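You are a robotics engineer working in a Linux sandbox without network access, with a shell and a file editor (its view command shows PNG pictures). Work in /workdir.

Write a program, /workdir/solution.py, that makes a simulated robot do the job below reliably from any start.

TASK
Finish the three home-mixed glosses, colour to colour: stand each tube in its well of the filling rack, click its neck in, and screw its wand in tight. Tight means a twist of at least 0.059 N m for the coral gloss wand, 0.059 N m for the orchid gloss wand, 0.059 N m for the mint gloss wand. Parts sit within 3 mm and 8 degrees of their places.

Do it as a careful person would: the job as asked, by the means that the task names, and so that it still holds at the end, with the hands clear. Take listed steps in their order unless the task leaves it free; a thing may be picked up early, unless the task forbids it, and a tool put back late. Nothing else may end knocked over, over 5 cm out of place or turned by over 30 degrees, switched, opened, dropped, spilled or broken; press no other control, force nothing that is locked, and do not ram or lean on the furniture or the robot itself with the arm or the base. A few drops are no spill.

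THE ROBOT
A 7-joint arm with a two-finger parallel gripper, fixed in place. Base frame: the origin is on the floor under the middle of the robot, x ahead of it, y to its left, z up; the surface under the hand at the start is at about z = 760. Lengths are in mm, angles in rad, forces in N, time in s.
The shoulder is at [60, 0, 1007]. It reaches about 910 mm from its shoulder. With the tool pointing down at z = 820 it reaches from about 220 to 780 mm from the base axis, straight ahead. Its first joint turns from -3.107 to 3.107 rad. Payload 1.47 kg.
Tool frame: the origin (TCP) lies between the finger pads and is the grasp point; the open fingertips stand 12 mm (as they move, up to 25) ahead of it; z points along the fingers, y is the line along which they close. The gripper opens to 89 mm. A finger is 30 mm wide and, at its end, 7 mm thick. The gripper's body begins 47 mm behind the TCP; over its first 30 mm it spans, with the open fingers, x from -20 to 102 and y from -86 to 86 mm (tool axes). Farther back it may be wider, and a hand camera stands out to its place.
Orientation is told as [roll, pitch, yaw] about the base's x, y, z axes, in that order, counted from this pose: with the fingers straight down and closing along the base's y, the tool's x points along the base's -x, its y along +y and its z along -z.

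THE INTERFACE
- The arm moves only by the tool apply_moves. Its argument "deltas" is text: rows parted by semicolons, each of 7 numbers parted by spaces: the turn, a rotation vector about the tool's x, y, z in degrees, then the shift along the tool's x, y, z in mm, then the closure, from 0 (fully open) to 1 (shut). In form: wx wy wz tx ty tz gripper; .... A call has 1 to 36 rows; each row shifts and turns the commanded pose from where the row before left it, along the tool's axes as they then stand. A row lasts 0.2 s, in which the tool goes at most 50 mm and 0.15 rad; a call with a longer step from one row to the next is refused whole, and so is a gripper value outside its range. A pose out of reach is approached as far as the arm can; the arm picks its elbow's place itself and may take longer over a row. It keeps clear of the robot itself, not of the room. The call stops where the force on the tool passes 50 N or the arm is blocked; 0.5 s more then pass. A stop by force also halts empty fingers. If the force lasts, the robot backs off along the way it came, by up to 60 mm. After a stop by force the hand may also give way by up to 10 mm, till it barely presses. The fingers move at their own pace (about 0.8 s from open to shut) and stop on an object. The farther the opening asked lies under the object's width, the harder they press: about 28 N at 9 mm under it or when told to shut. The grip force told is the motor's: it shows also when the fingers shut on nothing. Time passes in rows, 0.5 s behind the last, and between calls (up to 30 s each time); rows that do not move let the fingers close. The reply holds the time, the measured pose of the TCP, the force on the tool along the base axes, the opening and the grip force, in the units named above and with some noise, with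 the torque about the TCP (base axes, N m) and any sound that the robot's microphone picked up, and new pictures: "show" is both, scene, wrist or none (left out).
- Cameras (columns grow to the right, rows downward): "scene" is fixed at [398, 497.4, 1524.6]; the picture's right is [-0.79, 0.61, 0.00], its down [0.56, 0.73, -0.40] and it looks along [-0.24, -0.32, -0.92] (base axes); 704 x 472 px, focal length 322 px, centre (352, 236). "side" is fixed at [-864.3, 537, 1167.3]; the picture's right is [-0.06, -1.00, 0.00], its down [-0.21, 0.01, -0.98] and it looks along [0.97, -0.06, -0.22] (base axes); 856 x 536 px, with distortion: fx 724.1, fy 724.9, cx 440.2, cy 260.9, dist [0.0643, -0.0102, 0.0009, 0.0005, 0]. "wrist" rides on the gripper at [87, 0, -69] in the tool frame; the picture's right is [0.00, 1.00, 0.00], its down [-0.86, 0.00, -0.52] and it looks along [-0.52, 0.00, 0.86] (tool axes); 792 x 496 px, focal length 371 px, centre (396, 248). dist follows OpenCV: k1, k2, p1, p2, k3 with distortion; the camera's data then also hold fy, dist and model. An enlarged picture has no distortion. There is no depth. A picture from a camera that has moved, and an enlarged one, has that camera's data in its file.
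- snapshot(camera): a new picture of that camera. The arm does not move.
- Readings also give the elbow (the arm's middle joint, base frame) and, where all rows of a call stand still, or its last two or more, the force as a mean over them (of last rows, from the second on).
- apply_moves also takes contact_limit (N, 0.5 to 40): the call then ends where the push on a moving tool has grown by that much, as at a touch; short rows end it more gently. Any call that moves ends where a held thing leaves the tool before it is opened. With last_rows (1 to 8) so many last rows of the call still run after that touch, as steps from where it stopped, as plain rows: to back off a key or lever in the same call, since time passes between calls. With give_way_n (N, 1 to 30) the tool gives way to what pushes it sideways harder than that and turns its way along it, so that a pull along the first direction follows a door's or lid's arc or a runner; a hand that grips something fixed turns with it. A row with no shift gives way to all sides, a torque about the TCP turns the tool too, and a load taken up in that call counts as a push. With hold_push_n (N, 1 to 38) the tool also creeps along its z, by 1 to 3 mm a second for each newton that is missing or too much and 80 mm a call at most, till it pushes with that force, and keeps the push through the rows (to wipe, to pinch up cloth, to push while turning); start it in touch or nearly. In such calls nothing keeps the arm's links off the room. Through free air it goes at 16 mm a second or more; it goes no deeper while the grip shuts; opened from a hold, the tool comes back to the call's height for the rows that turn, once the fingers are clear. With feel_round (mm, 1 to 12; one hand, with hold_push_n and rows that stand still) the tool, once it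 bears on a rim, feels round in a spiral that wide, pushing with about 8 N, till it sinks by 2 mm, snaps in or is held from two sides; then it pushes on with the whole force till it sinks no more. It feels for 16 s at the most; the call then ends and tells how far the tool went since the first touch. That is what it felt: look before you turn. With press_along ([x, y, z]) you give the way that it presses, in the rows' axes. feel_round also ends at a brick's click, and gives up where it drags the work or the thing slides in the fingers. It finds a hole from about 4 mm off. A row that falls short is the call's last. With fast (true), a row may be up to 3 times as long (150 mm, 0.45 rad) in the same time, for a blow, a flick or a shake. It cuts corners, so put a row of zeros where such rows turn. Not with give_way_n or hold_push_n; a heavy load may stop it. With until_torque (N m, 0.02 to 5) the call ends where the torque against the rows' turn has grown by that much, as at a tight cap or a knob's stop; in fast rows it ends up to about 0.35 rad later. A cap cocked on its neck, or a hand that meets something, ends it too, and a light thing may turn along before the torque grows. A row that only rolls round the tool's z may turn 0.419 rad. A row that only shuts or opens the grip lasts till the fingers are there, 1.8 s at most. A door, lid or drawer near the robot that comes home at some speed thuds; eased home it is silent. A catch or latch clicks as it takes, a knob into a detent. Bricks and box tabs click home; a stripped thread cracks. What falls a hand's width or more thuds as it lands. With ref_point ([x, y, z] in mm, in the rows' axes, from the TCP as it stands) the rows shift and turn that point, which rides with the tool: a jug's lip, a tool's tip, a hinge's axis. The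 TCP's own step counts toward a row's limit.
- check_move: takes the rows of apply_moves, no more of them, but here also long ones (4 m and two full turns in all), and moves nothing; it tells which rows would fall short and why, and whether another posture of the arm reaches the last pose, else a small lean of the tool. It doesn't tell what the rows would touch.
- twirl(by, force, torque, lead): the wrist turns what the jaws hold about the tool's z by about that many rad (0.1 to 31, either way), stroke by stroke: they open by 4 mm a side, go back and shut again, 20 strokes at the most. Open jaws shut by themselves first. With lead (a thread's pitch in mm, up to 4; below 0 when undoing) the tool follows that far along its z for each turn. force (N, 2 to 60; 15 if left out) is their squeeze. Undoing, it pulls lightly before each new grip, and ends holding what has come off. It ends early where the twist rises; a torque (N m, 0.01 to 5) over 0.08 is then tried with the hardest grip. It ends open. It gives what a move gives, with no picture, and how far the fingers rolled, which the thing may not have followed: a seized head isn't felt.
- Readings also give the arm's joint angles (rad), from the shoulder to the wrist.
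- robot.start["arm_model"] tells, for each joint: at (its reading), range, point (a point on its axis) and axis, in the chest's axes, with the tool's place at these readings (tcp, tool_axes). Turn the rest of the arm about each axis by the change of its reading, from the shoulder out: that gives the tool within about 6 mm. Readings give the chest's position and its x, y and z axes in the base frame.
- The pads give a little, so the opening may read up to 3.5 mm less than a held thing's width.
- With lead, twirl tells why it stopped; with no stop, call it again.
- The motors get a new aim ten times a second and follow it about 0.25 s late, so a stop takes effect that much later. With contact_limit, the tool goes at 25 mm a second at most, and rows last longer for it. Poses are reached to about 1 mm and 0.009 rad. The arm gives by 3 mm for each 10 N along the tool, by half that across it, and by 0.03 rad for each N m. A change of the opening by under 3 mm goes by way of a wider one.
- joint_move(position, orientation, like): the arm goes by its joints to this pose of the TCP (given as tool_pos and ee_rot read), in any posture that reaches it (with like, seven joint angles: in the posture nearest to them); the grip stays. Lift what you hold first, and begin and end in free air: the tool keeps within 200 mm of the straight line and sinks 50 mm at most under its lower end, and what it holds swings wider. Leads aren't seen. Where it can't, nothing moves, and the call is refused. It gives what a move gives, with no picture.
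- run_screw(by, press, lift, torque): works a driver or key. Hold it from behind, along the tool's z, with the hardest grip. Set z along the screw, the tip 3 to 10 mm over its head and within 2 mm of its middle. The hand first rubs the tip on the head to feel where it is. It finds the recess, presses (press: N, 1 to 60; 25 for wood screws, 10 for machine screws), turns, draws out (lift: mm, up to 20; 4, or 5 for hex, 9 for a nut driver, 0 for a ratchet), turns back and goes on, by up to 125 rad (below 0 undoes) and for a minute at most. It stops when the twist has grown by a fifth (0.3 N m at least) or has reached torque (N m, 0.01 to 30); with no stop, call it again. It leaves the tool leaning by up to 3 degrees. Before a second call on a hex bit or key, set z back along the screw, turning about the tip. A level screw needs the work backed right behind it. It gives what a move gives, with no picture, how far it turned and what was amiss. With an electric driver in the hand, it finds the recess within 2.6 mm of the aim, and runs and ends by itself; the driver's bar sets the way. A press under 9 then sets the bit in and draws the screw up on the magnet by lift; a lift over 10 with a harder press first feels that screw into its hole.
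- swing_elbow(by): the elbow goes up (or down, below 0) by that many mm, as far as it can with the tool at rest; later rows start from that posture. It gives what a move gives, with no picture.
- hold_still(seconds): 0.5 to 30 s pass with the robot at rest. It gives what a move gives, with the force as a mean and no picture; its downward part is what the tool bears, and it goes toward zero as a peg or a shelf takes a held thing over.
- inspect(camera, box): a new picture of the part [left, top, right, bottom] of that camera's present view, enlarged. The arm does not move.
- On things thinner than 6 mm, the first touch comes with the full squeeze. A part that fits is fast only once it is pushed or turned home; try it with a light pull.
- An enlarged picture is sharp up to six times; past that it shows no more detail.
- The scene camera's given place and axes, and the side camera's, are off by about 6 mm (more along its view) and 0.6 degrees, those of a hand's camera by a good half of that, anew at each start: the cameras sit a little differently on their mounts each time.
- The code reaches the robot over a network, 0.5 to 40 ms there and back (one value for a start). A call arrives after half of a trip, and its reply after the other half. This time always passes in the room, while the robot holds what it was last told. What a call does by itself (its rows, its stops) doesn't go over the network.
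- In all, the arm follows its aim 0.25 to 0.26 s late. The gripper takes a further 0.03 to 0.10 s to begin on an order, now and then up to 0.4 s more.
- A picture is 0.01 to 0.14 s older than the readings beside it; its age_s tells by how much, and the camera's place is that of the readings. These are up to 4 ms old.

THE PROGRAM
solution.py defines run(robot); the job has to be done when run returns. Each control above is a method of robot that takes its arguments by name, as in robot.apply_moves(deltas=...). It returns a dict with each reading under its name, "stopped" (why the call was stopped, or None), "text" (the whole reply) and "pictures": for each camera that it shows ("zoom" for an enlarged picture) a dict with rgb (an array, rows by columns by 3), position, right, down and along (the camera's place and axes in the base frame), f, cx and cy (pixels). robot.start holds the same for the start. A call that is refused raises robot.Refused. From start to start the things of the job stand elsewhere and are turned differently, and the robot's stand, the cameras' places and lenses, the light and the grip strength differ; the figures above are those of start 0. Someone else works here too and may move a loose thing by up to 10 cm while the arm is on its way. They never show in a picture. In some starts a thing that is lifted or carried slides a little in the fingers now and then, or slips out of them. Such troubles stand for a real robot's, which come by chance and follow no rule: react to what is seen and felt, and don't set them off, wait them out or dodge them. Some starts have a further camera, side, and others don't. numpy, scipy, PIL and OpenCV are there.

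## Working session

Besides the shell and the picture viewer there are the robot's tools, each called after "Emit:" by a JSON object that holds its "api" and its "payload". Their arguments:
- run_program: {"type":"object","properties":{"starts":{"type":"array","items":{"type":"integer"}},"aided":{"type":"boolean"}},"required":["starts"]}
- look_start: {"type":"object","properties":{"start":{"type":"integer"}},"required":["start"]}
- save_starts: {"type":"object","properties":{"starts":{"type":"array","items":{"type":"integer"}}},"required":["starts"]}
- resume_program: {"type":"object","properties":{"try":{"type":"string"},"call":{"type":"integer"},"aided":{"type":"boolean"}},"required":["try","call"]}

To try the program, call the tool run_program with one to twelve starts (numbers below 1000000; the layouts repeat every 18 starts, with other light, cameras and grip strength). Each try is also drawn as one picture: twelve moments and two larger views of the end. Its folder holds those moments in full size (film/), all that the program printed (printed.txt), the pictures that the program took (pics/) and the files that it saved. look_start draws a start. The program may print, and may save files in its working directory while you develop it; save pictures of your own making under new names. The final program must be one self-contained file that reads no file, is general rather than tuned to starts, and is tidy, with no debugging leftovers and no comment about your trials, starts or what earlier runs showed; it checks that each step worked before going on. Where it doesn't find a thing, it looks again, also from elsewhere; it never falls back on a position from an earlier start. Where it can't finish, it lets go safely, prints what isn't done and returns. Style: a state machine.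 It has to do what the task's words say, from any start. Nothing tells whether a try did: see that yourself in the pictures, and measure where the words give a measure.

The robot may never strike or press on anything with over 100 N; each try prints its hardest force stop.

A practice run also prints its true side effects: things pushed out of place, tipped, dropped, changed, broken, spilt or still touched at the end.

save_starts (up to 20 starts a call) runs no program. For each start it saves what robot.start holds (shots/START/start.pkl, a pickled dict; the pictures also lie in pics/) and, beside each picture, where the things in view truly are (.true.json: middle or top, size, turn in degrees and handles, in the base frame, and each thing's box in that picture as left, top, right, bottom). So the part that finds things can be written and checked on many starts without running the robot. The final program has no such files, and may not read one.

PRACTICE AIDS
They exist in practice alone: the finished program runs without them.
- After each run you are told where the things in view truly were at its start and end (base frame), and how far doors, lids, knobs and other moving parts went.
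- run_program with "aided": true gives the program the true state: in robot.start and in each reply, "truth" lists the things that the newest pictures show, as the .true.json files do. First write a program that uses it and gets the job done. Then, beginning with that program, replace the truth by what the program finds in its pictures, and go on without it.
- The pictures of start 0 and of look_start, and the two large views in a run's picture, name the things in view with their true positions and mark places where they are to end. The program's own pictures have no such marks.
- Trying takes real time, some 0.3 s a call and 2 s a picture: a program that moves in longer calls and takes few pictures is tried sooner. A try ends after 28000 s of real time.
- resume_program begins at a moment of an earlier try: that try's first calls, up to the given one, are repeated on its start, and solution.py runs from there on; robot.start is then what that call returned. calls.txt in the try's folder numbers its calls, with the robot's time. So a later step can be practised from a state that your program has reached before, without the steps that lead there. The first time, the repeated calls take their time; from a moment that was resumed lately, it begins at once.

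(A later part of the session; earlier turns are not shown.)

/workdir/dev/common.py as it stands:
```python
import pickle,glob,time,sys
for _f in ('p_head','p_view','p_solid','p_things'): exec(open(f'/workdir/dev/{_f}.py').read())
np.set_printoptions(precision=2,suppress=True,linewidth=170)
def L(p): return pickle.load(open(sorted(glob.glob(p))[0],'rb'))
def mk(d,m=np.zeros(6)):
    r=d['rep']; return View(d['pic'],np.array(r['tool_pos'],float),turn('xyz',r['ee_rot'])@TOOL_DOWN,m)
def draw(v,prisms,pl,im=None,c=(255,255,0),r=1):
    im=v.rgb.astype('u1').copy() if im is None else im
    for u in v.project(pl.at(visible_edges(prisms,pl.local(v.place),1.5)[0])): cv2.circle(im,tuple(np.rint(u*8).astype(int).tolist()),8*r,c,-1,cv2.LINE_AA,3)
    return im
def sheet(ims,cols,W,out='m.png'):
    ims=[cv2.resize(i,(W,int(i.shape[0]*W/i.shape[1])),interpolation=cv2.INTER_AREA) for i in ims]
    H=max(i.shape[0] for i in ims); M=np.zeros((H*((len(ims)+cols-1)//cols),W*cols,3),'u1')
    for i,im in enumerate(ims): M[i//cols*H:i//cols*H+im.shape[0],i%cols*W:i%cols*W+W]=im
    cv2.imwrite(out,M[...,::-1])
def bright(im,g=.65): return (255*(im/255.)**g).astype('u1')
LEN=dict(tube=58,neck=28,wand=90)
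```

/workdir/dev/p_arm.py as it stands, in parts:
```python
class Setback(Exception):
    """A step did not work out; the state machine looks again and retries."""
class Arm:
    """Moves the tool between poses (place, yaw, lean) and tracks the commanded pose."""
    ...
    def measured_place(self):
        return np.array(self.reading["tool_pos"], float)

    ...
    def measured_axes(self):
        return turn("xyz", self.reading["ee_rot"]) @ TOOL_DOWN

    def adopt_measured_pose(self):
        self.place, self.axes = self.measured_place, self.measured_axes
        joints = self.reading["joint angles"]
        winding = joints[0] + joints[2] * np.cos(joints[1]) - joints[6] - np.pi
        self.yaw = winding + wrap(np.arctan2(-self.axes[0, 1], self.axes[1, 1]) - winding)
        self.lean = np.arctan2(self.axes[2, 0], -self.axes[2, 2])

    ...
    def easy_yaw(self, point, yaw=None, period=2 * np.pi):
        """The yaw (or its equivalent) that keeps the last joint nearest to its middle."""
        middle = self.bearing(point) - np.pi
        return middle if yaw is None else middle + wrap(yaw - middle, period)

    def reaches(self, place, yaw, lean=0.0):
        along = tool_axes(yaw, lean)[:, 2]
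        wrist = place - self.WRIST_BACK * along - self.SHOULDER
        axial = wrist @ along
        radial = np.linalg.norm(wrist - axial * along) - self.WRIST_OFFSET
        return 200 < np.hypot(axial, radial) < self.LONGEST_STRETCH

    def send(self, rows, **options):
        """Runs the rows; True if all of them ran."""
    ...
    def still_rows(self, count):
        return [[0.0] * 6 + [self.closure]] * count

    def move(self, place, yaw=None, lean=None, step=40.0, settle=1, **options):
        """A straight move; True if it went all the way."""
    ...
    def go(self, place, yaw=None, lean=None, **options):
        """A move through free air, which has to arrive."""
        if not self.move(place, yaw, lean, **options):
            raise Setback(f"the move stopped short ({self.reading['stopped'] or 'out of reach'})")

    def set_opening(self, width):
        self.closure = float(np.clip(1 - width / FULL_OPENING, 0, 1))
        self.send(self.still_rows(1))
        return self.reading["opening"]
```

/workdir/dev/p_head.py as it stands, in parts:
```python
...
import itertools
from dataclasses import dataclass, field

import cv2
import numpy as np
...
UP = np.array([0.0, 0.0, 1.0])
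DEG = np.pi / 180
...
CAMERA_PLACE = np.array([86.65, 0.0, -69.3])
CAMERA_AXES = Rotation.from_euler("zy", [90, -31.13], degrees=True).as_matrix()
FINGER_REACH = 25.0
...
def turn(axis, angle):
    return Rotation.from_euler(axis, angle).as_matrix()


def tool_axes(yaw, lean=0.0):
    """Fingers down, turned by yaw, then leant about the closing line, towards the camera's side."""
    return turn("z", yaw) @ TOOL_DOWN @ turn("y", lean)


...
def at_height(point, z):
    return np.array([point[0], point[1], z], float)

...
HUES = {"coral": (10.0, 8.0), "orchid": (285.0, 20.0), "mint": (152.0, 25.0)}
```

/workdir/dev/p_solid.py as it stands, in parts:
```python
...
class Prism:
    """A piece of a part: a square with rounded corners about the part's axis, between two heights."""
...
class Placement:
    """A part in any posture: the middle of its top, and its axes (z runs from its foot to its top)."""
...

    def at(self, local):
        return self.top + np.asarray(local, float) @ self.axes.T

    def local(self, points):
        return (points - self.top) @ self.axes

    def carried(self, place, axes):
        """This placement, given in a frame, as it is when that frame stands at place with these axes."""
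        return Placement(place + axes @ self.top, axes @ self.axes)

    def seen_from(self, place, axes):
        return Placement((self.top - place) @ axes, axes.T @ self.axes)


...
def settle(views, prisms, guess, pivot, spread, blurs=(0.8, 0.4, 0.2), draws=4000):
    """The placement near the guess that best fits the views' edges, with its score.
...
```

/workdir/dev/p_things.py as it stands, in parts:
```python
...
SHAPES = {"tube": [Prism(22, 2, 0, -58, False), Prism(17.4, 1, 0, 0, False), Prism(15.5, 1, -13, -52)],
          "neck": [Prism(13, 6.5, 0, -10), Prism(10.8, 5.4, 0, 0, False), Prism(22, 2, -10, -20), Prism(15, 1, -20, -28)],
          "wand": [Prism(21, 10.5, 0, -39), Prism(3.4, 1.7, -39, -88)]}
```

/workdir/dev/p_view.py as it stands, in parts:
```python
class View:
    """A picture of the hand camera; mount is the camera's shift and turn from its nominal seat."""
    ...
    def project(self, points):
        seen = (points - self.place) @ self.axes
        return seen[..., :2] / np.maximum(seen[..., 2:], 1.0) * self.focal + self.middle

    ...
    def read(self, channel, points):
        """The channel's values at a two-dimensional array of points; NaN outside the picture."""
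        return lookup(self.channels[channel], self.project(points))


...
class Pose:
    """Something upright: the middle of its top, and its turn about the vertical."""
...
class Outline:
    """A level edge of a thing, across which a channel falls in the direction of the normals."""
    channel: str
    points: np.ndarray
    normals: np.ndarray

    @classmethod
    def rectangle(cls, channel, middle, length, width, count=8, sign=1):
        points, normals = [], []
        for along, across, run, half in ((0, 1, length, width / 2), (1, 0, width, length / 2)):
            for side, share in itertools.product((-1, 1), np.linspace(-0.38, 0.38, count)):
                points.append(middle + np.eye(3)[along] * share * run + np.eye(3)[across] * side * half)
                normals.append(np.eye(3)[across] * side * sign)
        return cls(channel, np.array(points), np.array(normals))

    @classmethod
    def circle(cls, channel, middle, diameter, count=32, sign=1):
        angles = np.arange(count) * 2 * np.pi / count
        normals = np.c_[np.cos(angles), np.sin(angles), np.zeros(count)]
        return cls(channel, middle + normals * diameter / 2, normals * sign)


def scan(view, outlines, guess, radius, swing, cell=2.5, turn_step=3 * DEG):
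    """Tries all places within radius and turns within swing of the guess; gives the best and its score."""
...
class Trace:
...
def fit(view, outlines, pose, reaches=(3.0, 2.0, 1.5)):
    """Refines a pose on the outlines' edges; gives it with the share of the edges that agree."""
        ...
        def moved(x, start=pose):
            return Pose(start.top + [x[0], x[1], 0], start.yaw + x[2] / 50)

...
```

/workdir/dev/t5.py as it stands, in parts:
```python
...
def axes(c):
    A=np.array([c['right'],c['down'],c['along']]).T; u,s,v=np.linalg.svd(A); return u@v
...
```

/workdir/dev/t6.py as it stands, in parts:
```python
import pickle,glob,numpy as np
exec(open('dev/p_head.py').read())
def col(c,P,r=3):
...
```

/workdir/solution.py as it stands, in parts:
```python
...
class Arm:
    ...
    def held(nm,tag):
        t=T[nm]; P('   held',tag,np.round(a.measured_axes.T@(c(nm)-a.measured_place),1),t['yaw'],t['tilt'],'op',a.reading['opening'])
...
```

View /workdir/m.png

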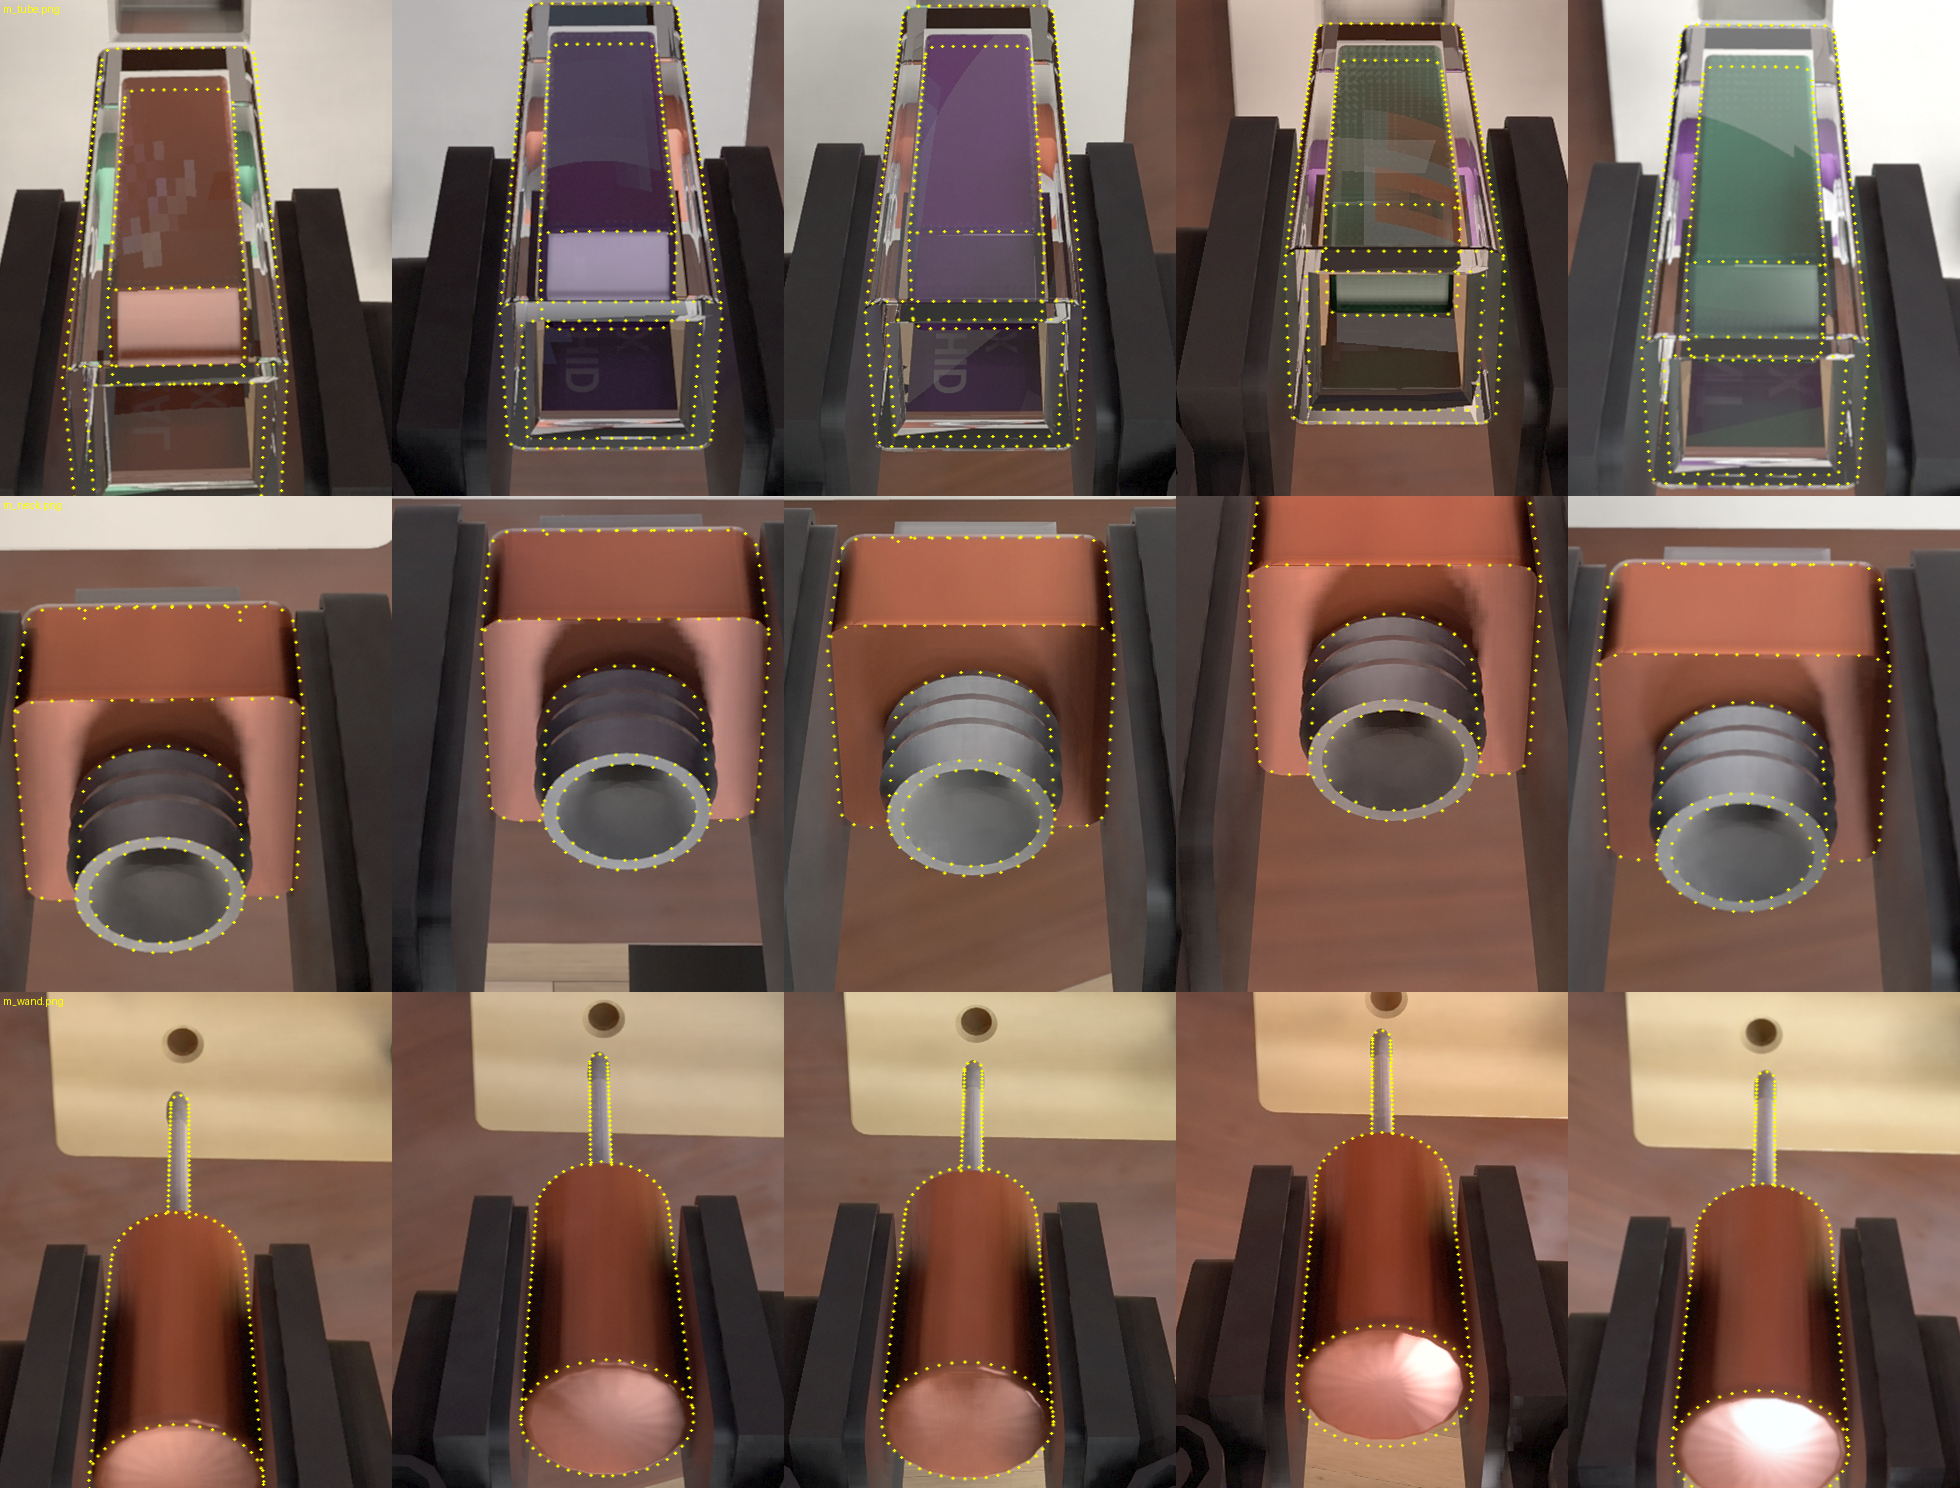

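```bash
cd /workdir; export OMP_NUM_THREADS=1; python - <<'E'
s=open('dev/p_things.py').read()
s=s[:s.index('SHAPES')]+'''SHAPES = {"tube": [Prism(21.65, 1.7, -0.3, -58, False), Prism(17.4, 0.5, 0, 0, False), Prism(15, 1.7, -14.2, -55.2)],
          "neck": [Prism(12.4, 6.2, -0.2, -9.3), Prism(10.3, 5.15, -0.2, -0.2, False), Prism(22, 2.3, -9.2, -19.9),
                   Prism(14.4, 0.5, -20, -28)],
          "wand": [Prism(20.5, 10.25, -0.3, -38.8), Prism(3.5, 1.75, -38.8, -88)]}
'''
open('dev/p_things.py','w').write(s)
E
cat > dev/t8.py <<'E'
exec(open('dev/common.py').read())
M=pickle.load(open('dev/mounts.pkl','rb'))
for kind in sys.argv[1:]:
 for sx in (2,.4):
  R=[]
  for s in M:
   for f in sorted(glob.glob(f'runs/009_start{s}/*_held_{kind}_*.pkl')+glob.glob(f'runs/009_start{s}/*_over_{kind}_*.pkl')):
    d=L(f); col=f[:-4].split('_')[-1]; v=mk(d,M[s][0]+np.r_[0,0,M[s][1][2]-794,0,0,0]); t=d['T'][f'{col} gloss {kind}']
    if d['rep']['opening']<15: continue
    yaw=np.arctan2(-v.tool_axes[0,1],v.tool_axes[1,1])
    g=Placement(np.array(t['centre'])+UP*LEN[kind]/2,turn('z',yaw)); g2=Placement(g.top+3*UP,g.axes)
    piv=np.array([0,0,-LEN[kind]/2])
    p,sc=settle([v],SHAPES[kind],g2,np.array([0,0,-12.]),[sx,.4,4,.004,.03,.008])
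    R.append(np.r_[g.local(p.at(piv))-piv,Rotation.from_matrix(g.axes.T@p.axes).as_rotvec(degrees=True),sc,t['tilt']])
  R=np.array(R); print(kind,sx,'mean',R.mean(0),'sd',R.std(0),'max',abs(R).max(0),'minscore',R[:,6].min())
E
(timeout 500 python dev/t8.py tube > /tmp/a.txt &  timeout 500 python dev/t8.py neck wand >/tmp/b.txt; wait); cat /tmp/[ab].txt
```

```text
tube 2 mean [-0.52 -0.08 -0.61 -0.01  0.76 -0.01  0.55  0.33] sd [1.28 0.36 1.17 0.19 1.46 0.27 0.06 0.59] max [3.34 0.77 4.11 0.48 4.86 0.62 0.63 2.  ] minscore 0.4212918533826801
tube 0.4 mean [-0.17 -0.06 -0.94 -0.01  0.75 -0.04  0.54  0.33] sd [0.57 0.32 1.11 0.23 1.24 0.22 0.06 0.59] max [1.84 0.69 3.73 0.55 3.83 0.44 0.63 2.  ] minscore 0.4281506521363304
neck 2 mean [ 0.75 -0.22 -0.72 -0.04 -0.53  0.01  0.5   0.28] sd [0.87 0.3  0.85 0.19 0.98 0.31 0.06 0.45] max [2.78 0.87 3.24 0.45 2.55 0.86 0.58 1.  ] minscore 0.392086409148707
neck 0.4 mean [ 0.22 -0.26 -0.15  0.02 -0.68 -0.    0.48  0.28] sd [0.27 0.33 0.68 0.13 0.87 0.35 0.06 0.45] max [0.98 0.86 1.84 0.33 2.22 1.07 0.6  1.  ] minscore 0.381420514650993
wand 2 mean [-0.25  0.05  0.48 -0.1   0.31 -0.    0.47  0.19] sd [1.   0.32 1.49 0.19 0.67 0.21 0.03 0.4 ] max [2.15 0.74 3.91 0.44 1.91 0.5  0.55 1.  ] minscore 0.4067210676855531
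wand 0.4 mean [-0.28  0.05  0.3  -0.12  0.57  0.05  0.46  0.19] sd [0.64 0.3  1.01 0.18 0.91 0.21 0.04 0.4 ] max [2.12 0.74 2.11 0.5  3.82 0.72 0.56 1.  ] minscore 0.36704075977067196
```

```bash
cd /workdir; export OMP_NUM_THREADS=1; python - <<'E'
s=open('dev/p_things.py').read()
s='''

@dataclass(eq=False)
class Fixture:
    name: str
    size: tuple
    outlines: list


@dataclass(eq=False)
class Kind:
    """What the parts of one kind have in common."""
    name: str
    fixture: Fixture  # holds the parts at first
    homes: list       # the middles of their tops there
    length: float
    sink: float       # how far the foot goes into the mouth that takes it
    grip: float       # height of the TCP over the top, when gripped from above
    push: float       # force to seat it
    face: tuple       # width, depth under the top and roundness of the coloured face seen from above
    prisms: list

    def outlines(self, colour):
        width, depth, is_round = self.face
        if is_round:
            return [Outline.circle(colour, -depth * UP, width)]
        return [Outline.rectangle(colour, -depth * UP, width, width)]


SLOTS = (-1, 0, 1)
LABELS = [np.array([62.0 * k, -20.0, 0.0]) for k in SLOTS]
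WELLS = [np.array([62.0 * k, 9.0, 0.0]) for k in SLOTS]
TUBE_HOMES = [np.array([56.0 * k, 28.0, 48.0]) for k in SLOTS]
NECK_HOMES = [np.array([56.0 * k, -28.0, 20.0]) for k in SLOTS]
WAND_HOMES = [np.array([56.0 * k, 0.0, 38.0]) for k in SLOTS]
LABEL_OUTLINES = [Outline.rectangle("tint", label, 52, 22) for label in LABELS]

RACK = Fixture("rack", (200, 70, 34), LABEL_OUTLINES + [
    Outline.rectangle("light", well, 24, 24, count=2, sign=-1) for well in WELLS])
BOARD = Fixture("tube board", (170, 105, 16), [Outline.rectangle("light", np.zeros(3), 170, 105, count=16)] + [
    Outline.rectangle("tint", home - 9 * UP, 22, 22, count=2) for home in NECK_HOMES])
BLOCK = Fixture("wand block", (170, 60, 62), [Outline.rectangle("light", np.zeros(3), 170, 60, count=16)] + [
    Outline.circle("tint", home, 21, count=12) for home in WAND_HOMES])

TUBE = Kind("tube", BOARD, TUBE_HOMES, 58, 26, 3, 8, (15, 14.2, False), [
    Prism(21.65, 1.7, -0.3, -58, False), Prism(17.4, 0.5, 0, 0, False), Prism(15, 1.7, -14.2, -55.2)])
NECK = Kind("neck", BOARD, NECK_HOMES, 28, 8, 7, 15, (22, 9.2, False), [
    Prism(12.4, 6.2, -0.2, -9.3), Prism(10.3, 5.15, -0.2, -0.2, False), Prism(22, 2.3, -9.2, -19.9),
    Prism(14.4, 0.5, -20, -28)])
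WAND = Kind("wand", BLOCK, WAND_HOMES, 90, 55, 0, 6, (20.7, 0.5, True), [
    Prism(20.5, 10.25, -0.3, -38.8), Prism(3.5, 1.75, -38.8, -88)])
KINDS = (TUBE, NECK, WAND)

THREAD_LEAD, THREAD_TRAVEL = 2.0, 5.0
TIGHT_TWIST = 0.059


@dataclass(eq=False)
class Part:
    kind: Kind
    colour: str
    home: np.ndarray
    placement: Placement
    stray: bool = False
    done: bool = False
    setbacks: int = 0

    def __str__(self):
        return f"the {self.colour} {self.kind.name}"


def colours_at(view, points):
    """Which of the three points shows which colour: a dict from the colour to the point's index."""
    steps = np.arange(-6.0, 7.0, 2.0)
    patches = np.array(points)[:, None] + np.array(list(itertools.product(steps, steps, [0.0])))
    amounts = np.array([np.nan_to_num(view.read(colour, patches)).mean(axis=1) for colour in HUES])
    order = max(itertools.permutations(range(3)), key=lambda o: amounts[range(3), o].sum())
    return dict(zip(HUES, order))
'''
open('dev/p_things.py','w').write(s)
s=open('dev/p_head.py').read()
s=s.replace("from dataclasses import dataclass, field\n","from dataclasses import dataclass\nfrom enum import Enum, auto\n")
open('dev/p_head.py','w').write(s)
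s=open('dev/p_solid.py').read()
s=s.replace('''    def at(self, local):
        return self.top + np.asarray(local, float) @ self.axes.T
''','''    @classmethod
    def upright(cls, pose):
        return cls(pose.top, turn("z", pose.yaw))

    def at(self, local):
        return self.top + np.asarray(local, float) @ self.axes.T
''')
open('dev/p_solid.py','w').write(s)
s=open('dev/p_arm.py').read()
s+='''
    def press(self, force, seconds=1.0, **options):
        """Pushes straight down with this force."""
        down = [round(float(v), 4) for v in self.axes.T @ -UP]
        self.send(self.still_rows(round(seconds / 0.2)), hold_push_n=force, press_along=down, **options)
        self.adopt_measured_pose()

    def mean_twist(self, readings=8):
        return np.mean([self.robot.hold_still(seconds=0.5)["moment"][2] for _ in range(readings)])


class Eye:
    """Takes pictures with the hand camera."""

    OVERHEAD_LEAN, AIM_SLOPE = 22.6 * DEG, -0.15

    def __init__(self, robot, arm):
        self.robot, self.arm = robot, arm
        self.mount = np.zeros(6)
        self.frame = robot.start["pictures"]["wrist"]

    def look(self, point=None, radius=None):
        """A picture of the whole view, or an enlarged one of all within radius of a point."""
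        if point is None:
            reply = self.robot.snapshot(camera="wrist")
            picture = reply["pictures"]["wrist"]
        else:
            whole = View(self.frame, self.arm.measured_place, self.arm.measured_axes, self.mount)
            limits = np.array(whole.rgb.shape[1::-1])
            half = limits / 2 * min(1.0, 2 * radius * whole.focal / np.linalg.norm(point - whole.place) / limits[1])
            middle = np.clip(whole.project(point), half, limits - half)
            reply = self.robot.inspect(camera="wrist", box=[int(v) for v in (*(middle - half), *(middle + half))])
            picture = reply["pictures"]["zoom"]
        if "tool_pos" in reply:
            self.arm.reading = reply
        return View(picture, self.arm.measured_place, self.arm.measured_axes, self.mount)

    def vantage(self, point, yaw, lean, distance):
        """Where the tool has to be to see the point from this distance, clear of the fingers."""
        ray = CAMERA_AXES @ np.array([0, self.AIM_SLOPE, 1]) / np.hypot(self.AIM_SLOPE, 1)
        return point - tool_axes(yaw, lean) @ (CAMERA_PLACE + self.mount[:3] + distance * ray)
'''
open('dev/p_arm.py','w').write(s)
E
cat > dev/p_job.py <<'E'


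class State(Enum):
    SURVEY = auto()
    CALIBRATE = auto()
    CHOOSE = auto()
    LOCATE = auto()
    SEARCH = auto()
    GRASP = auto()
    CARRY = auto()
    INSERT = auto()
    FASTEN = auto()
    REGROUP = auto()
    PARK = auto()
    END = auto()


class Job:
    """The state machine. Each state is the method of its name and returns the next state."""

    MOST_SETBACKS = 8
    OPEN_WIDTH = 38.0

    def __init__(self, robot):
        self.robot = robot
        self.arm = Arm(robot)
        self.eye = Eye(robot, self.arm)
        self.table = 760.0
        self.poses = {}     # of the fixtures
        self.wells = {}     # colour -> its well on the rack
        self.mouths = {}    # colour -> pose of the opening that takes its next part
        self.parts = []
        self.part = None    # the one being worked on
        self.held = None    # its placement in the tool frame
        self.clicked = False

    def run(self):
        state = State.SURVEY
        while state is not State.END:
            try:
                state = getattr(self, state.name.lower())()
            except (Setback, self.robot.Refused) as setback:
                print(f"{state.name.lower()}, {self.part or 'setting up'}: {setback}")
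                state = State.REGROUP

    # What is known of the table.

    def boxes(self):
        """The things in the way, each as (placement of its top, size)."""
        fixtures = [(Placement.upright(pose), fixture.size) for fixture, pose in self.poses.items()]
        parts = [(p.placement, (22, 22, p.kind.length)) for p in self.parts if not (p is self.part and self.held)]
        return fixtures + parts

    def skyline(self, start, end, margin):
        """The height of the highest thing within margin of the way from start to end."""
        way = np.linspace(start, end, 60)
        highest = self.table
        for placement, size in self.boxes():
            corners = placement.at(list(itertools.product(*np.array([[-0.5, 0.5]] * 2 + [[-1, 0]]) * np.c_[size])))
            outline = cv2.convexHull(corners[:, :2].astype(np.float32))
            if any(cv2.pointPolygonTest(outline, point[:2].tolist(), True) > -margin for point in way):
                highest = max(highest, corners[:, 2].max())
        return highest

    def travel(self, place, yaw, lean):
        """Takes the empty hand to a pose, over all that stands on the table."""
        arm = self.arm
        floor = max(self.skyline(arm.place, place, 90), self.table + 40) + FINGER_REACH + 20
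        if arm.place[2] < floor:
            arm.go(at_height(arm.place, floor), settle=0)
        arm.go(at_height(place, max(place[2], floor)), yaw, lean, settle=2)
        if place[2] < floor:
            arm.go(place, step=20, settle=2)

    def look_from(self, point, yaw, distance, radius=None, lean=Eye.OVERHEAD_LEAN):
        self.travel(self.eye.vantage(point, yaw, lean, distance), yaw, lean)
        return self.eye.look(point, radius) if radius else self.eye.look()

    def front_yaw(self, pose):
        """The tool's yaw that is square to a pose and has the camera on the far side."""
        return self.arm.easy_yaw(pose.top, pose.yaw - np.pi / 2, np.pi)

    def find_fixture(self, fixture, guess, radius):
        """Looks down on a fixture and notes its pose; gives the view, or None if it is not there."""
        for distance, reach in ((260, 15), (260 + 2 * radius, radius), (260, 15)):
            view = self.look_from(guess.top, self.front_yaw(guess), distance, 95 if reach == 15 else None)
            pose, score = scan(view, fixture.outlines, guess, reach, reach * 0.4 * DEG)
            if score > 0.6:
                guess, agreement = fit(view, fixture.outlines, pose, (4.0, 3.0, 2.0))
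                if reach == 15 and agreement > 0.5:
                    self.poses[fixture] = guess
                    return view
        return None

    def see_upright(self, part, pose, radius=8):
        """Looks straight down on a part that should stand near a pose; gives its pose or None."""
        view = self.look_from(pose.top, self.front_yaw(pose), 180, 45)
        outlines = part.kind.outlines(part.colour)
        swing = 0 if part.kind is WAND else 15 * DEG
        seen, agreement = fit(view, outlines, scan(view, outlines, pose, radius, swing, cell=1.0)[0], (2.0, 1.5))
        return seen if agreement > 0.6 else None

    def seat(self, part):
        """Where the part's top stands once it is set into its mouth."""
        mouth = self.mouths[part.colour]
        return Pose(mouth.top + (part.kind.length - part.kind.sink) * UP, mouth.yaw)

    # The states.

    def survey(self):
        """Sweeps the camera over the table until the rack, the board and the block are found."""
        arm, start = self.arm, self.arm.bearing(self.arm.place)
        spots = [(start + k * 30 * DEG, reach) for reach in (590, 470, 690) for k in range(-4, 5)]
        scores = dict.fromkeys((RACK, BOARD, BLOCK), 0.7)
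        while spots and min(scores.values()) < 0.85:
            middle = np.mean([arm.bearing(pose.top) for pose in self.poses.values()] or [start])
            spots.sort(key=lambda s: abs(s[0] - middle) + 0.1 * abs(s[0]) + abs(s[1] - 590) / 110)
            bearing, reach = spots.pop(0)
            point = at_height(Arm.SHOULDER + reach * turn("z", bearing)[:, 0], self.table)
            view = self.look_from(point, bearing - np.pi, 490)
            for fixture in [f for f in scores if scores[f] < 0.92]:
                guess = Pose(point + fixture.size[2] * UP, 0.0)
                pose, score = scan(view, fixture.outlines, guess, 330, np.pi, cell=3.0, turn_step=4 * DEG)
                if score > scores[fixture]:
                    self.poses[fixture], scores[fixture] = pose, score
        if len(self.poses) < 3:
            raise Setback("the rack, the tube board or the wand block is not to be seen")
        return State.CALIBRATE

    def calibrate(self):
        """Finds the camera's true seat from views of the rack's labels, and which colour is where."""
        rack, views = self.poses[RACK], []
        for swing, lean, distance in ((90, 18, 300), (0, 24, 300), (0, 0, 230), (-90, -15, 300), (-90, 20, 300)):
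            yaw, lean = self.front_yaw(rack) + swing * DEG, lean * DEG
            if self.arm.reaches(self.eye.vantage(rack.top, yaw, lean, distance), yaw, lean):
                views.append(self.look_from(rack.top, yaw, distance, 110 if swing else 72, lean))
        mount, rack, agreement = calibrate(views, LABEL_OUTLINES, rack)
        if agreement < 0.6 or len(views) < 4:
            raise Setback("the views of the rack do not agree")
        self.eye.mount, self.poses[RACK], self.table = mount, rack, rack.top[2] - RACK.size[2]
        for colour, slot in colours_at(views[1], rack.at(LABELS)).items():
            self.wells[colour] = WELLS[slot]
            self.mouths[colour] = Pose(rack.at(WELLS[slot]), rack.yaw)
        parts = []
        for fixture in (BLOCK, BOARD):
            rough = self.poses[fixture]
            view = self.find_fixture(fixture, Pose(at_height(rough.top, self.table + fixture.size[2]), rough.yaw), 120)
            if view is None:
                raise Setback(f"the {fixture.name} is gone")
            pose = self.poses[fixture]
            for kind in [k for k in KINDS if k.fixture is fixture]:
                for colour, slot in colours_at(view, pose.at(kind.homes) - kind.face[1] * UP).items():
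                    home = kind.homes[slot]
                    parts.append(Part(kind, colour, home, Placement.upright(Pose(pose.at(home), pose.yaw))))
        self.parts = sorted(parts, key=lambda part: KINDS.index(part.kind))
        return State.CHOOSE

    def choose(self):
        """Takes the next part: all tubes, then all necks, then all wands."""
        failed = {p.colour for p in self.parts if not p.done and p.setbacks > self.MOST_SETBACKS}
        self.part = next((p for p in self.parts if not p.done and p.colour not in failed), None)
        return State.LOCATE if self.part else State.PARK

    def locate(self):
        """Measures the part where it belongs at first; the fixture may have been moved."""
        part, fixture = self.part, self.part.kind.fixture
        for second_look in (False, True):
            if second_look and self.find_fixture(fixture, self.poses[fixture], 120) is None:
                break
            home = self.poses[fixture]
            pose = self.see_upright(part, Pose(home.at(part.home), home.yaw))
            if pose:
                part.placement = Placement.upright(pose)
                return State.GRASP
        return State.SEARCH

    def search(self):
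        raise Setback("it is not to be seen")

    def grasp(self):
        arm, part = self.arm, self.part
        top, axes = part.placement.top, part.placement.axes
        yaw = self.front_yaw(Pose(top, np.arctan2(axes[1, 0], axes[0, 0])))
        rise = part.kind.length
        for lean in np.arange(0, 30, 3) * DEG:
            place = top + (part.kind.grip - 15) * UP - 15 * tool_axes(yaw, lean)[:, 2]
            if arm.reaches(place, yaw, lean) and arm.reaches(place + (rise + 20) * UP, yaw, lean):
                break
        arm.set_opening(self.OPEN_WIDTH)
        self.travel(at_height(place, top[2] + FINGER_REACH + 8), yaw, lean)
        if not arm.move(place, step=8, contact_limit=4):
            raise Setback("the fingers met something on the way down")
        arm.send(arm.still_rows(1))
        planned = part.placement.seen_from(arm.measured_place, arm.measured_axes)
        if not 18 < arm.set_opening(0) < 25:
            raise Setback("the grip does not hold it")
        tilt = np.arctan2(planned.axes[0, 2], -planned.axes[2, 2])
        self.held = Placement(planned.top * [1, 0, 1], tool_axes(0, tilt).T)
        return State.CARRY

    def holding_pose(self, top, yaw):
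        """The tool's place and lean that hold the part upright with its top at this point."""
        lean = np.arctan2(self.held.axes[0, 2], -self.held.axes[2, 2])
        return top - tool_axes(yaw, lean) @ self.held.top, lean

    def carry(self):
        arm, kind, seat = self.arm, self.part.kind, self.seat(self.part)
        yaw = self.front_yaw(seat)
        over, lean = self.holding_pose(seat.top + (kind.sink + 12) * UP, yaw)
        hang = over[2] - self.mouths[self.part.colour].top[2] - 12
        height = max(over[2], self.skyline(arm.place, over, 40) + hang + 15)
        arm.go(at_height(arm.place, height), step=15, settle=0)
        arm.go(at_height(over, height), yaw, lean, step=25, settle=0)
        arm.go(over, step=15, settle=2)
        return State.INSERT

    def see_held(self):
        """Measures the part in the fingers, in case it has slid."""
        arm, kind = self.arm, self.part.kind
        expected = self.held.carried(arm.measured_place, arm.measured_axes)
        middle = -kind.length / 2 * UP
        view = self.eye.look(expected.at(middle * 0.8), 14 + 0.3 * kind.length)
        pivot = expected.local(arm.measured_place + 15 * arm.measured_axes[:, 2])
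        _, staying = settle([view], kind.prisms, expected, pivot, [0.25, 0.3, 0.3, 0.003, 0.004, 0.005], draws=600)
        lower = Placement(expected.top - 3 * UP, expected.axes)
        seen, sliding = settle([view], kind.prisms, lower, pivot, [0.6, 0.3, 5.0, 0.003, 0.035, 0.005])
        if sliding > staying + 0.04 and np.linalg.norm(seen.at(middle) - expected.at(middle)) > 1.5:
            self.held = seen.seen_from(view.tool_place, view.tool_axes)
            self.held.top[1] = 0.0

    def insert(self):
        arm, kind, seat = self.arm, self.part.kind, self.seat(self.part)
        self.see_held()
        seated, lean = self.holding_pose(seat.top, arm.yaw)
        arm.go(seated + (kind.sink + 4) * UP, lean=lean, step=10, settle=2)
        if not 18 < arm.reading["opening"] < 25:
            raise Setback("it has slipped out")
        arm.move(seated - 5 * UP, step=3, contact_limit=kind.push)
        self.clicked = "snap" in str(arm.reading.get("heard"))
        if not self.clicked and arm.measured_place[2] > seated[2] + 2.0:
            arm.press(kind.push, feel_round=4)
            self.clicked = "snap" in str(arm.reading.get("heard"))
            if not self.clicked and arm.measured_place[2] > seated[2] + 3.0:
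                arm.go(at_height(arm.place, seated[2] + kind.sink + 12), step=10, settle=2)
                raise Setback("it does not go in")
        arm.set_opening(self.OPEN_WIDTH)
        self.held, self.part.placement = None, Placement.upright(seat)
        arm.go(arm.place + 35 * UP, step=15, settle=0)
        return State.FASTEN

    def touch_top(self, pose, force):
        """Sets the shut fingertips on a part's top; gives the height at which they bear."""
        arm = self.arm
        self.travel(pose.top + (FINGER_REACH + 12) * UP, self.front_yaw(pose), 0.0)
        arm.set_opening(0)
        arm.move(pose.top + (FINGER_REACH - 8) * UP, step=2, contact_limit=force)
        height = arm.measured_place[2] - FINGER_REACH + 0.3 * arm.reading["ft_force"][2]
        arm.go(pose.top + (FINGER_REACH + 12) * UP, settle=0)
        arm.set_opening(self.OPEN_WIDTH)
        return height

    def screw(self, pose):
        """Turns the wand home; gives the twist that it then withstands."""
        arm, yaw = self.arm, self.front_yaw(pose)
        self.travel(pose.top + (FINGER_REACH + 8) * UP, yaw, 0.0)
        if not arm.move(pose.top, step=8, contact_limit=4):
            raise Setback("the fingers met something on the way down")
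        arm.set_opening(0)
        arm.reading = self.robot.twirl(by=22, lead=THREAD_LEAD, torque=1.3 * TIGHT_TWIST)
        arm.adopt_measured_pose()
        arm.set_opening(self.OPEN_WIDTH)
        arm.go(at_height(pose.top, arm.place[2]), yaw, 0.0, settle=2)
        rest = arm.mean_twist()
        arm.set_opening(16)
        arm.move(arm.place, yaw - 14 * DEG)
        twist = arm.mean_twist() - rest
        arm.set_opening(self.OPEN_WIDTH)
        arm.go(arm.place + 35 * UP, step=15, settle=0)
        return twist

    def fasten(self):
        """Checks that the part stands in its mouth, and makes it fast."""
        part, seat = self.part, self.seat(self.part)
        pose = self.see_upright(part, seat)
        if pose is None or np.linalg.norm(pose.top - seat.top) > 2.5:
            raise Setback("it does not stand in its place")
        if part.kind is NECK:
            height = self.touch_top(pose, 3 if self.clicked else 25)
            if abs(height - seat.top[2]) > 1.2:
                raise Setback("it has not clicked in")
        if part.kind is WAND:
            twist = self.screw(pose)
            pose = Pose(pose.top - THREAD_TRAVEL * UP, pose.yaw)
            if abs(self.touch_top(pose, 3) - pose.top[2]) > 1.2 or twist < 1.3 * TIGHT_TWIST:
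                raise Setback("it is not tight")
        part.done, part.placement, self.mouths[part.colour] = True, Placement.upright(pose), pose
        return State.CHOOSE

    def regroup(self):
        """After a setback: goes on with what is held, or frees the hand and looks again."""
        if self.part is None:
            return State.PARK
        self.part.setbacks += 3
        if self.held and 18 < self.arm.reading["opening"] < 25 and self.part.setbacks <= self.MOST_SETBACKS:
            return State.CARRY
        self.held = None
        self.arm.set_opening(self.OPEN_WIDTH)
        return State.CHOOSE

    def park(self):
        self.arm.move(at_height(self.arm.place, self.table + 230))
        left = [str(part) for part in self.parts if not part.done]
        print("Not done: " + ", ".join(left) if left else "All three glosses are finished.")
        return State.END


def run(robot):
    Job(robot).run()
E
cat > dev/hook.py <<'E'


import pickle, time, traceback
class Spy:
    def __init__(s, robot):
        s.r=robot; s.start=robot.start; s.Refused=robot.Refused; s.T={}; s.n=0; s.log=open('log.txt','w'); s.tag=''; s.note(robot.start)
    def P(s,*x): print(*x,file=s.log,flush=True)
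    def note(s,rep):
        for t in rep.get('truth') or []:
            o=s.T.get(t['name'])
            if o and 'gloss' not in t['name'] and (np.linalg.norm(np.subtract(o['centre'],t['centre']))>1.5): s.P('   !!MOVED',t['name'],o['centre'],t['centre'],o['yaw'],t['yaw'])
            s.T[t['name']]=t
    def __getattr__(s,name):
        f=getattr(s.r,name)
        def call(**k):
            rep=f(**k); s.note(rep); s.n+=1
            if name in('snapshot','inspect'):
                p=rep['pictures'].get('zoom') or rep['pictures'][k['camera']]
                src=rep if 'tool_pos' in rep else s.job.arm.reading
                pickle.dump(dict(pic=p,rep={a:b for a,b in src.items() if a!='pictures'},T=dict(s.T),truth=rep.get('truth'),mount=s.job.eye.mount,held=s.job.held and (s.job.held.top,s.job.held.axes)),open(f'{s.n:03d}_{s.tag}.pkl','wb'))
                s.P(f'  #{s.n} pic', 'own' if src is rep else 'prev')
            elif name!='hold_still':
                o={a:b for a,b in k.items() if a!='deltas'}
                if o or rep.get('stopped') or rep.get('heard') or 'out of reach' in rep['text']:
                    s.P(f'  #{s.n}',name,o,'t',rep.get('time'),rep.get('tool_pos'),'F',rep.get('ft_force'),'op',rep.get('opening'),rep.get('heard') or '',(rep.get('stopped') or '')[:90], rep['text'].split('\n')[-1][:260] if ('feel_round' in o or name=='twirl' or 'out of reach' in rep['text']) else '')
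            return rep
        return call
def fmt(x):
    if isinstance(x,Pose): return f'Pose({np.round(x.top,2)},{x.yaw/DEG:.1f})'
    if isinstance(x,Placement): return f'Pl({np.round(x.top,1)},ax{np.round(x.axes[:,2],3)})'
    if isinstance(x,tuple): return '('+', '.join(map(fmt,x))+')'
    if isinstance(x,(float,np.floating)): return f'{x:.3f}'
    if isinstance(x,np.ndarray): return str(np.round(x,4))
    if isinstance(x,View): return 'view'
    return str(x)
def run(robot):
    np.set_printoptions(suppress=True)
    spy=Spy(robot); job=Job(spy); spy.job=job; G=globals()
    def true(): 
        t=job.part and spy.T.get(f'{job.part.colour} gloss {job.part.kind.name}')
        return f"true {t['centre']} top {t['foot_top_z'][1]} yaw {t['yaw']} tilt {t['tilt']}" if t else ''
    def wrap_(f,name,state=False):
        def g(*a,**k):
            if state:
                spy.tag=f"{name}_{job.part.kind.name}_{job.part.colour}" if job.part else name; spy.P(spy.tag,'t',job.arm.reading['time'],'#',spy.n)
            try: r=f(*a,**k)
            except Setback as e:
                if state: spy.P('  SETBACK',e)
                raise
            if not state: spy.P('   ',name,fmt(r),true() if name in('see_upright','see_held','touch_top') else '',fmt(job.held) if name=='see_held' else '')
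            return r
        return g
    for st in State:
        if hasattr(job,st.name.lower()): setattr(job,st.name.lower(),wrap_(getattr(job,st.name.lower()),st.name.lower(),True))
    for n in ('see_upright','see_held','touch_top','screw'): setattr(job,n,wrap_(getattr(job,n),n))
    for n in ('scan','fit','settle','calibrate'): G.setdefault('_'+n,G[n]); G[n]=wrap_(G['_'+n],n)
    if 'tweak' in G: tweak(job,spy)
    try: job.run()
    except Exception: spy.P(traceback.format_exc()); raise
E
cat > build.sh <<'E'
#!/bin/bash
# build.sh [extra files]: with no argument the final program
cd /workdir; cat dev/p_head.py dev/p_arm.py dev/p_view.py dev/p_solid.py dev/p_things.py $(ls dev/p_stray.py 2>/dev/null) dev/p_job.py "$@" > solution.py; python -c "import ast;ast.parse(open('solution.py').read())"; python -m pyflakes solution.py 2>/dev/null | head; wc -l solution.py
E
chmod +x build.sh; ./build.sh dev/hook.py; python -c "import solution"
```

```text
930 solution.py
```

Emit:
{"api": "run_program", "payload": {"starts": [3,4], "aided": true}}

```text
start 3: the program crashed; ended at 5 s after 2 calls; force stops 0; side effects: none; picture: runs/010_start3/film.png
truly, at the start (base frame, mm): coral gloss tube middle [294.0, 567.0, 795.0], turned -28.0 degrees; orchid gloss tube middle [343.0, 541.0, 795.0], turned -28.0 degrees; mint gloss tube middle [244.0, 593.0, 795.0], turned -28.0 degrees; coral gloss neck middle [317.0, 491.0, 782.0], turned -28.0 degrees; coral gloss wand middle [558.0, 248.0, 815.0], turned -38.0 degrees; orchid gloss neck middle [218.0, 543.0, 782.0], turned -28.0 degrees; orchid gloss wand middle [646.0, 177.0, 815.0], turned -38.0 degrees; mint gloss neck middle [268.0, 517.0, 782.0], turned -28.0 degrees; mint gloss wand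 middle [602.0, 212.0, 815.0], turned -38.0 degrees; tube board middle [281.0, 542.0, 768.0], turned -28.0 degrees; filling rack middle [463.0, 393.0, 777.0], turned -45.0 degrees
truly, at the end (base frame, mm): coral gloss tube middle [294.0, 567.0, 795.0], turned -28.0 degrees; orchid gloss tube middle [343.0, 541.0, 795.0], turned -28.0 degrees; mint gloss tube middle [244.0, 593.0, 795.0], turned -28.0 degrees; coral gloss neck middle [317.0, 491.0, 782.0], turned -28.0 degrees; coral gloss wand middle [558.0, 248.0, 815.0], turned -38.0 degrees; orchid gloss neck middle [218.0, 543.0, 782.0], turned -28.0 degrees; orchid gloss wand middle [646.0, 177.0, 815.0], turned -38.0 degrees; mint gloss neck middle [268.0, 517.0, 782.0], turned -28.0 degrees; mint gloss wand middle [602.0, 212.0, 815.0], turned -38.0 degrees; tube board middle [281.0, 542.0, 768.0], turned -28.0 degrees; filling rack middle [463.0, 393.0, 777.0], turned -45.0 degrees; peach mini lip gloss middle [479.0, 639.0, 767.0], turned 6.0 degrees
Traceback (most recent call last):
  File "solution.py", line 929, in run
    try: job.run()
         ~~~~~~~^^
  File "solution.py", line 594, in run
    state = getattr(self, state.name.lower())()
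  File "solution.py", line 917, in g
    try: r=f(*a,**k)
           ~^^^^^^^^
  File "solution.py", line 689, in calibrate
    views.append(self.look_from(rack.top, yaw, distance, 110 if swing else 72, lean))
                 ~~~~~~~~~~~~~~^^^^^^^^^^^^^^^^^^^^^^^^^^^^^^^^^^^^^^^^^^^^^^^^^^^^^
  File "solution.py", line 629, in look_from
    self.travel(self.eye.vantage(point, yaw, lean, distance), yaw, lean)
    ~~~~~~~~~~~^^^^^^^^^^^^^^^^^^^^^^^^^^^^^^^^^^^^^^^^^^^^^^^^^^^^^^^^^
  File "solution.py", line 621, in travel
    floor = max(self.skyline(arm.place, place, 90), self.table + 40) + FINGER_REACH + 20
                ~~~~~~~~~~~~^^^^^^^^^^^^^^^^^^^^^^
  File "solution.py", line 612, in skyline
    corners = placement.at(list(itertools.product(*np.array([[-0.5, 0.5]] * 2 + [[-1, 0]]) * np.c_[size])))
                                                   ~~~~~~~~~~~~~~~~~~~~~~~~~~~~~~~~~~~~~~~~^~~~~~~~~~~~~
ValueError: operands could not be broadcast together with shapes (3,2) (1,3)

start 4: the program crashed; ended at 5 s after 2 calls; force stops 0; side effects: none; picture: runs/010_start4/film.png
truly, at the start (base frame, mm): coral gloss tube middle [190.0, 571.0, 795.0], turned -43.0 degrees; orchid gloss tube middle [231.0, 533.0, 795.0], turned -43.0 degrees; mint gloss tube middle [149.0, 609.0, 795.0], turned -43.0 degrees; coral gloss neck middle [193.0, 492.0, 782.0], turned -43.0 degrees; coral gloss wand middle [512.0, 237.0, 815.0], turned -51.0 degrees; orchid gloss neck middle [111.0, 569.0, 782.0], turned -43.0 degrees; orchid gloss wand middle [581.0, 149.0, 815.0], turned -51.0 degrees; mint gloss neck middle [152.0, 530.0, 782.0], turned -43.0 degrees; mint gloss wand middle [547.0, 193.0, 815.0], turned -51.0 degrees; filling rack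 middle [392.0, 392.0, 777.0], turned -45.0 degrees; wand block middle [547.0, 193.0, 791.0], turned -52.0 degrees; nude lip gloss middle [597.0, 363.0, 767.0], turned -129.0 degrees; slim cherry lipstick middle [577.0, 512.0, 766.0], turned 23.0 degrees; nude lip gloss wand middle [612.0, 351.0, 767.0], turned -129.0 degrees; clear lip gloss middle [641.0, 426.0, 767.0], turned -139.0 degrees; slim cherry lipstick cap middle [558.0, 556.0, 766.0], turned 23.0 degrees
truly, at the end (base frame, mm): coral gloss tube middle [190.0, 571.0, 795.0], turned -43.0 degrees; orchid gloss tube middle [231.0, 533.0, 795.0], turned -43.0 degrees; mint gloss tube middle [149.0, 609.0, 795.0], turned -43.0 degrees; coral gloss neck middle [193.0, 492.0, 782.0], turned -43.0 degrees; coral gloss wand middle [512.0, 237.0, 815.0], turned -51.0 degrees; orchid gloss neck middle [111.0, 569.0, 782.0], turned -43.0 degrees; orchid gloss wand middle [581.0, 149.0, 815.0], turned -51.0 degrees; mint gloss neck middle [152.0, 530.0, 782.0], turned -43.0 degrees; mint gloss wand middle [547.0, 193.0, 815.0], turned -51.0 degrees; filling rack middle [392.0, 392.0, 777.0], turned -45.0 degrees; nude lip gloss middle [597.0, 363.0, 767.0], turned -129.0 degrees; slim cherry lipstick middle [577.0, 512.0, 766.0], turned 23.0 degrees; wand block middle [547.0, 193.0, 791.0], turned -52.0 degrees; slim cherry lipstick cap middle [558.0, 556.0, 766.0], turned 23.0 degrees; clear lip gloss middle [641.0, 426.0, 767.0], turned -139.0 degrees; nude lip gloss wand middle [612.0, 351.0, 767.0], turned -129.0 degrees
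Traceback (most recent call last):
  File "solution.py", line 929, in run
    try: job.run()
         ~~~~~~~^^
  File "solution.py", line 594, in run
    state = getattr(self, state.name.lower())()
  File "solution.py", line 917, in g
    try: r=f(*a,**k)
           ~^^^^^^^^
  File "solution.py", line 689, in calibrate
    views.append(self.look_from(rack.top, yaw, distance, 110 if swing else 72, lean))
                 ~~~~~~~~~~~~~~^^^^^^^^^^^^^^^^^^^^^^^^^^^^^^^^^^^^^^^^^^^^^^^^^^^^^
  File "solution.py", line 629, in look_from
    self.travel(self.eye.vantage(point, yaw, lean, distance), yaw, lean)
    ~~~~~~~~~~~^^^^^^^^^^^^^^^^^^^^^^^^^^^^^^^^^^^^^^^^^^^^^^^^^^^^^^^^^
  File "solution.py", line 621, in travel
    floor = max(self.skyline(arm.place, place, 90), self.table + 40) + FINGER_REACH + 20
                ~~~~~~~~~~~~^^^^^^^^^^^^^^^^^^^^^^
  File "solution.py", line 612, in skyline
    corners = placement.at(list(itertools.product(*np.array([[-0.5, 0.5]] * 2 + [[-1, 0]]) * np.c_[size])))
                                                   ~~~~~~~~~~~~~~~~~~~~~~~~~~~~~~~~~~~~~~~~^~~~~~~~~~~~~
ValueError: operands could not be broadcast together with shapes (3,2) (1,3)
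```

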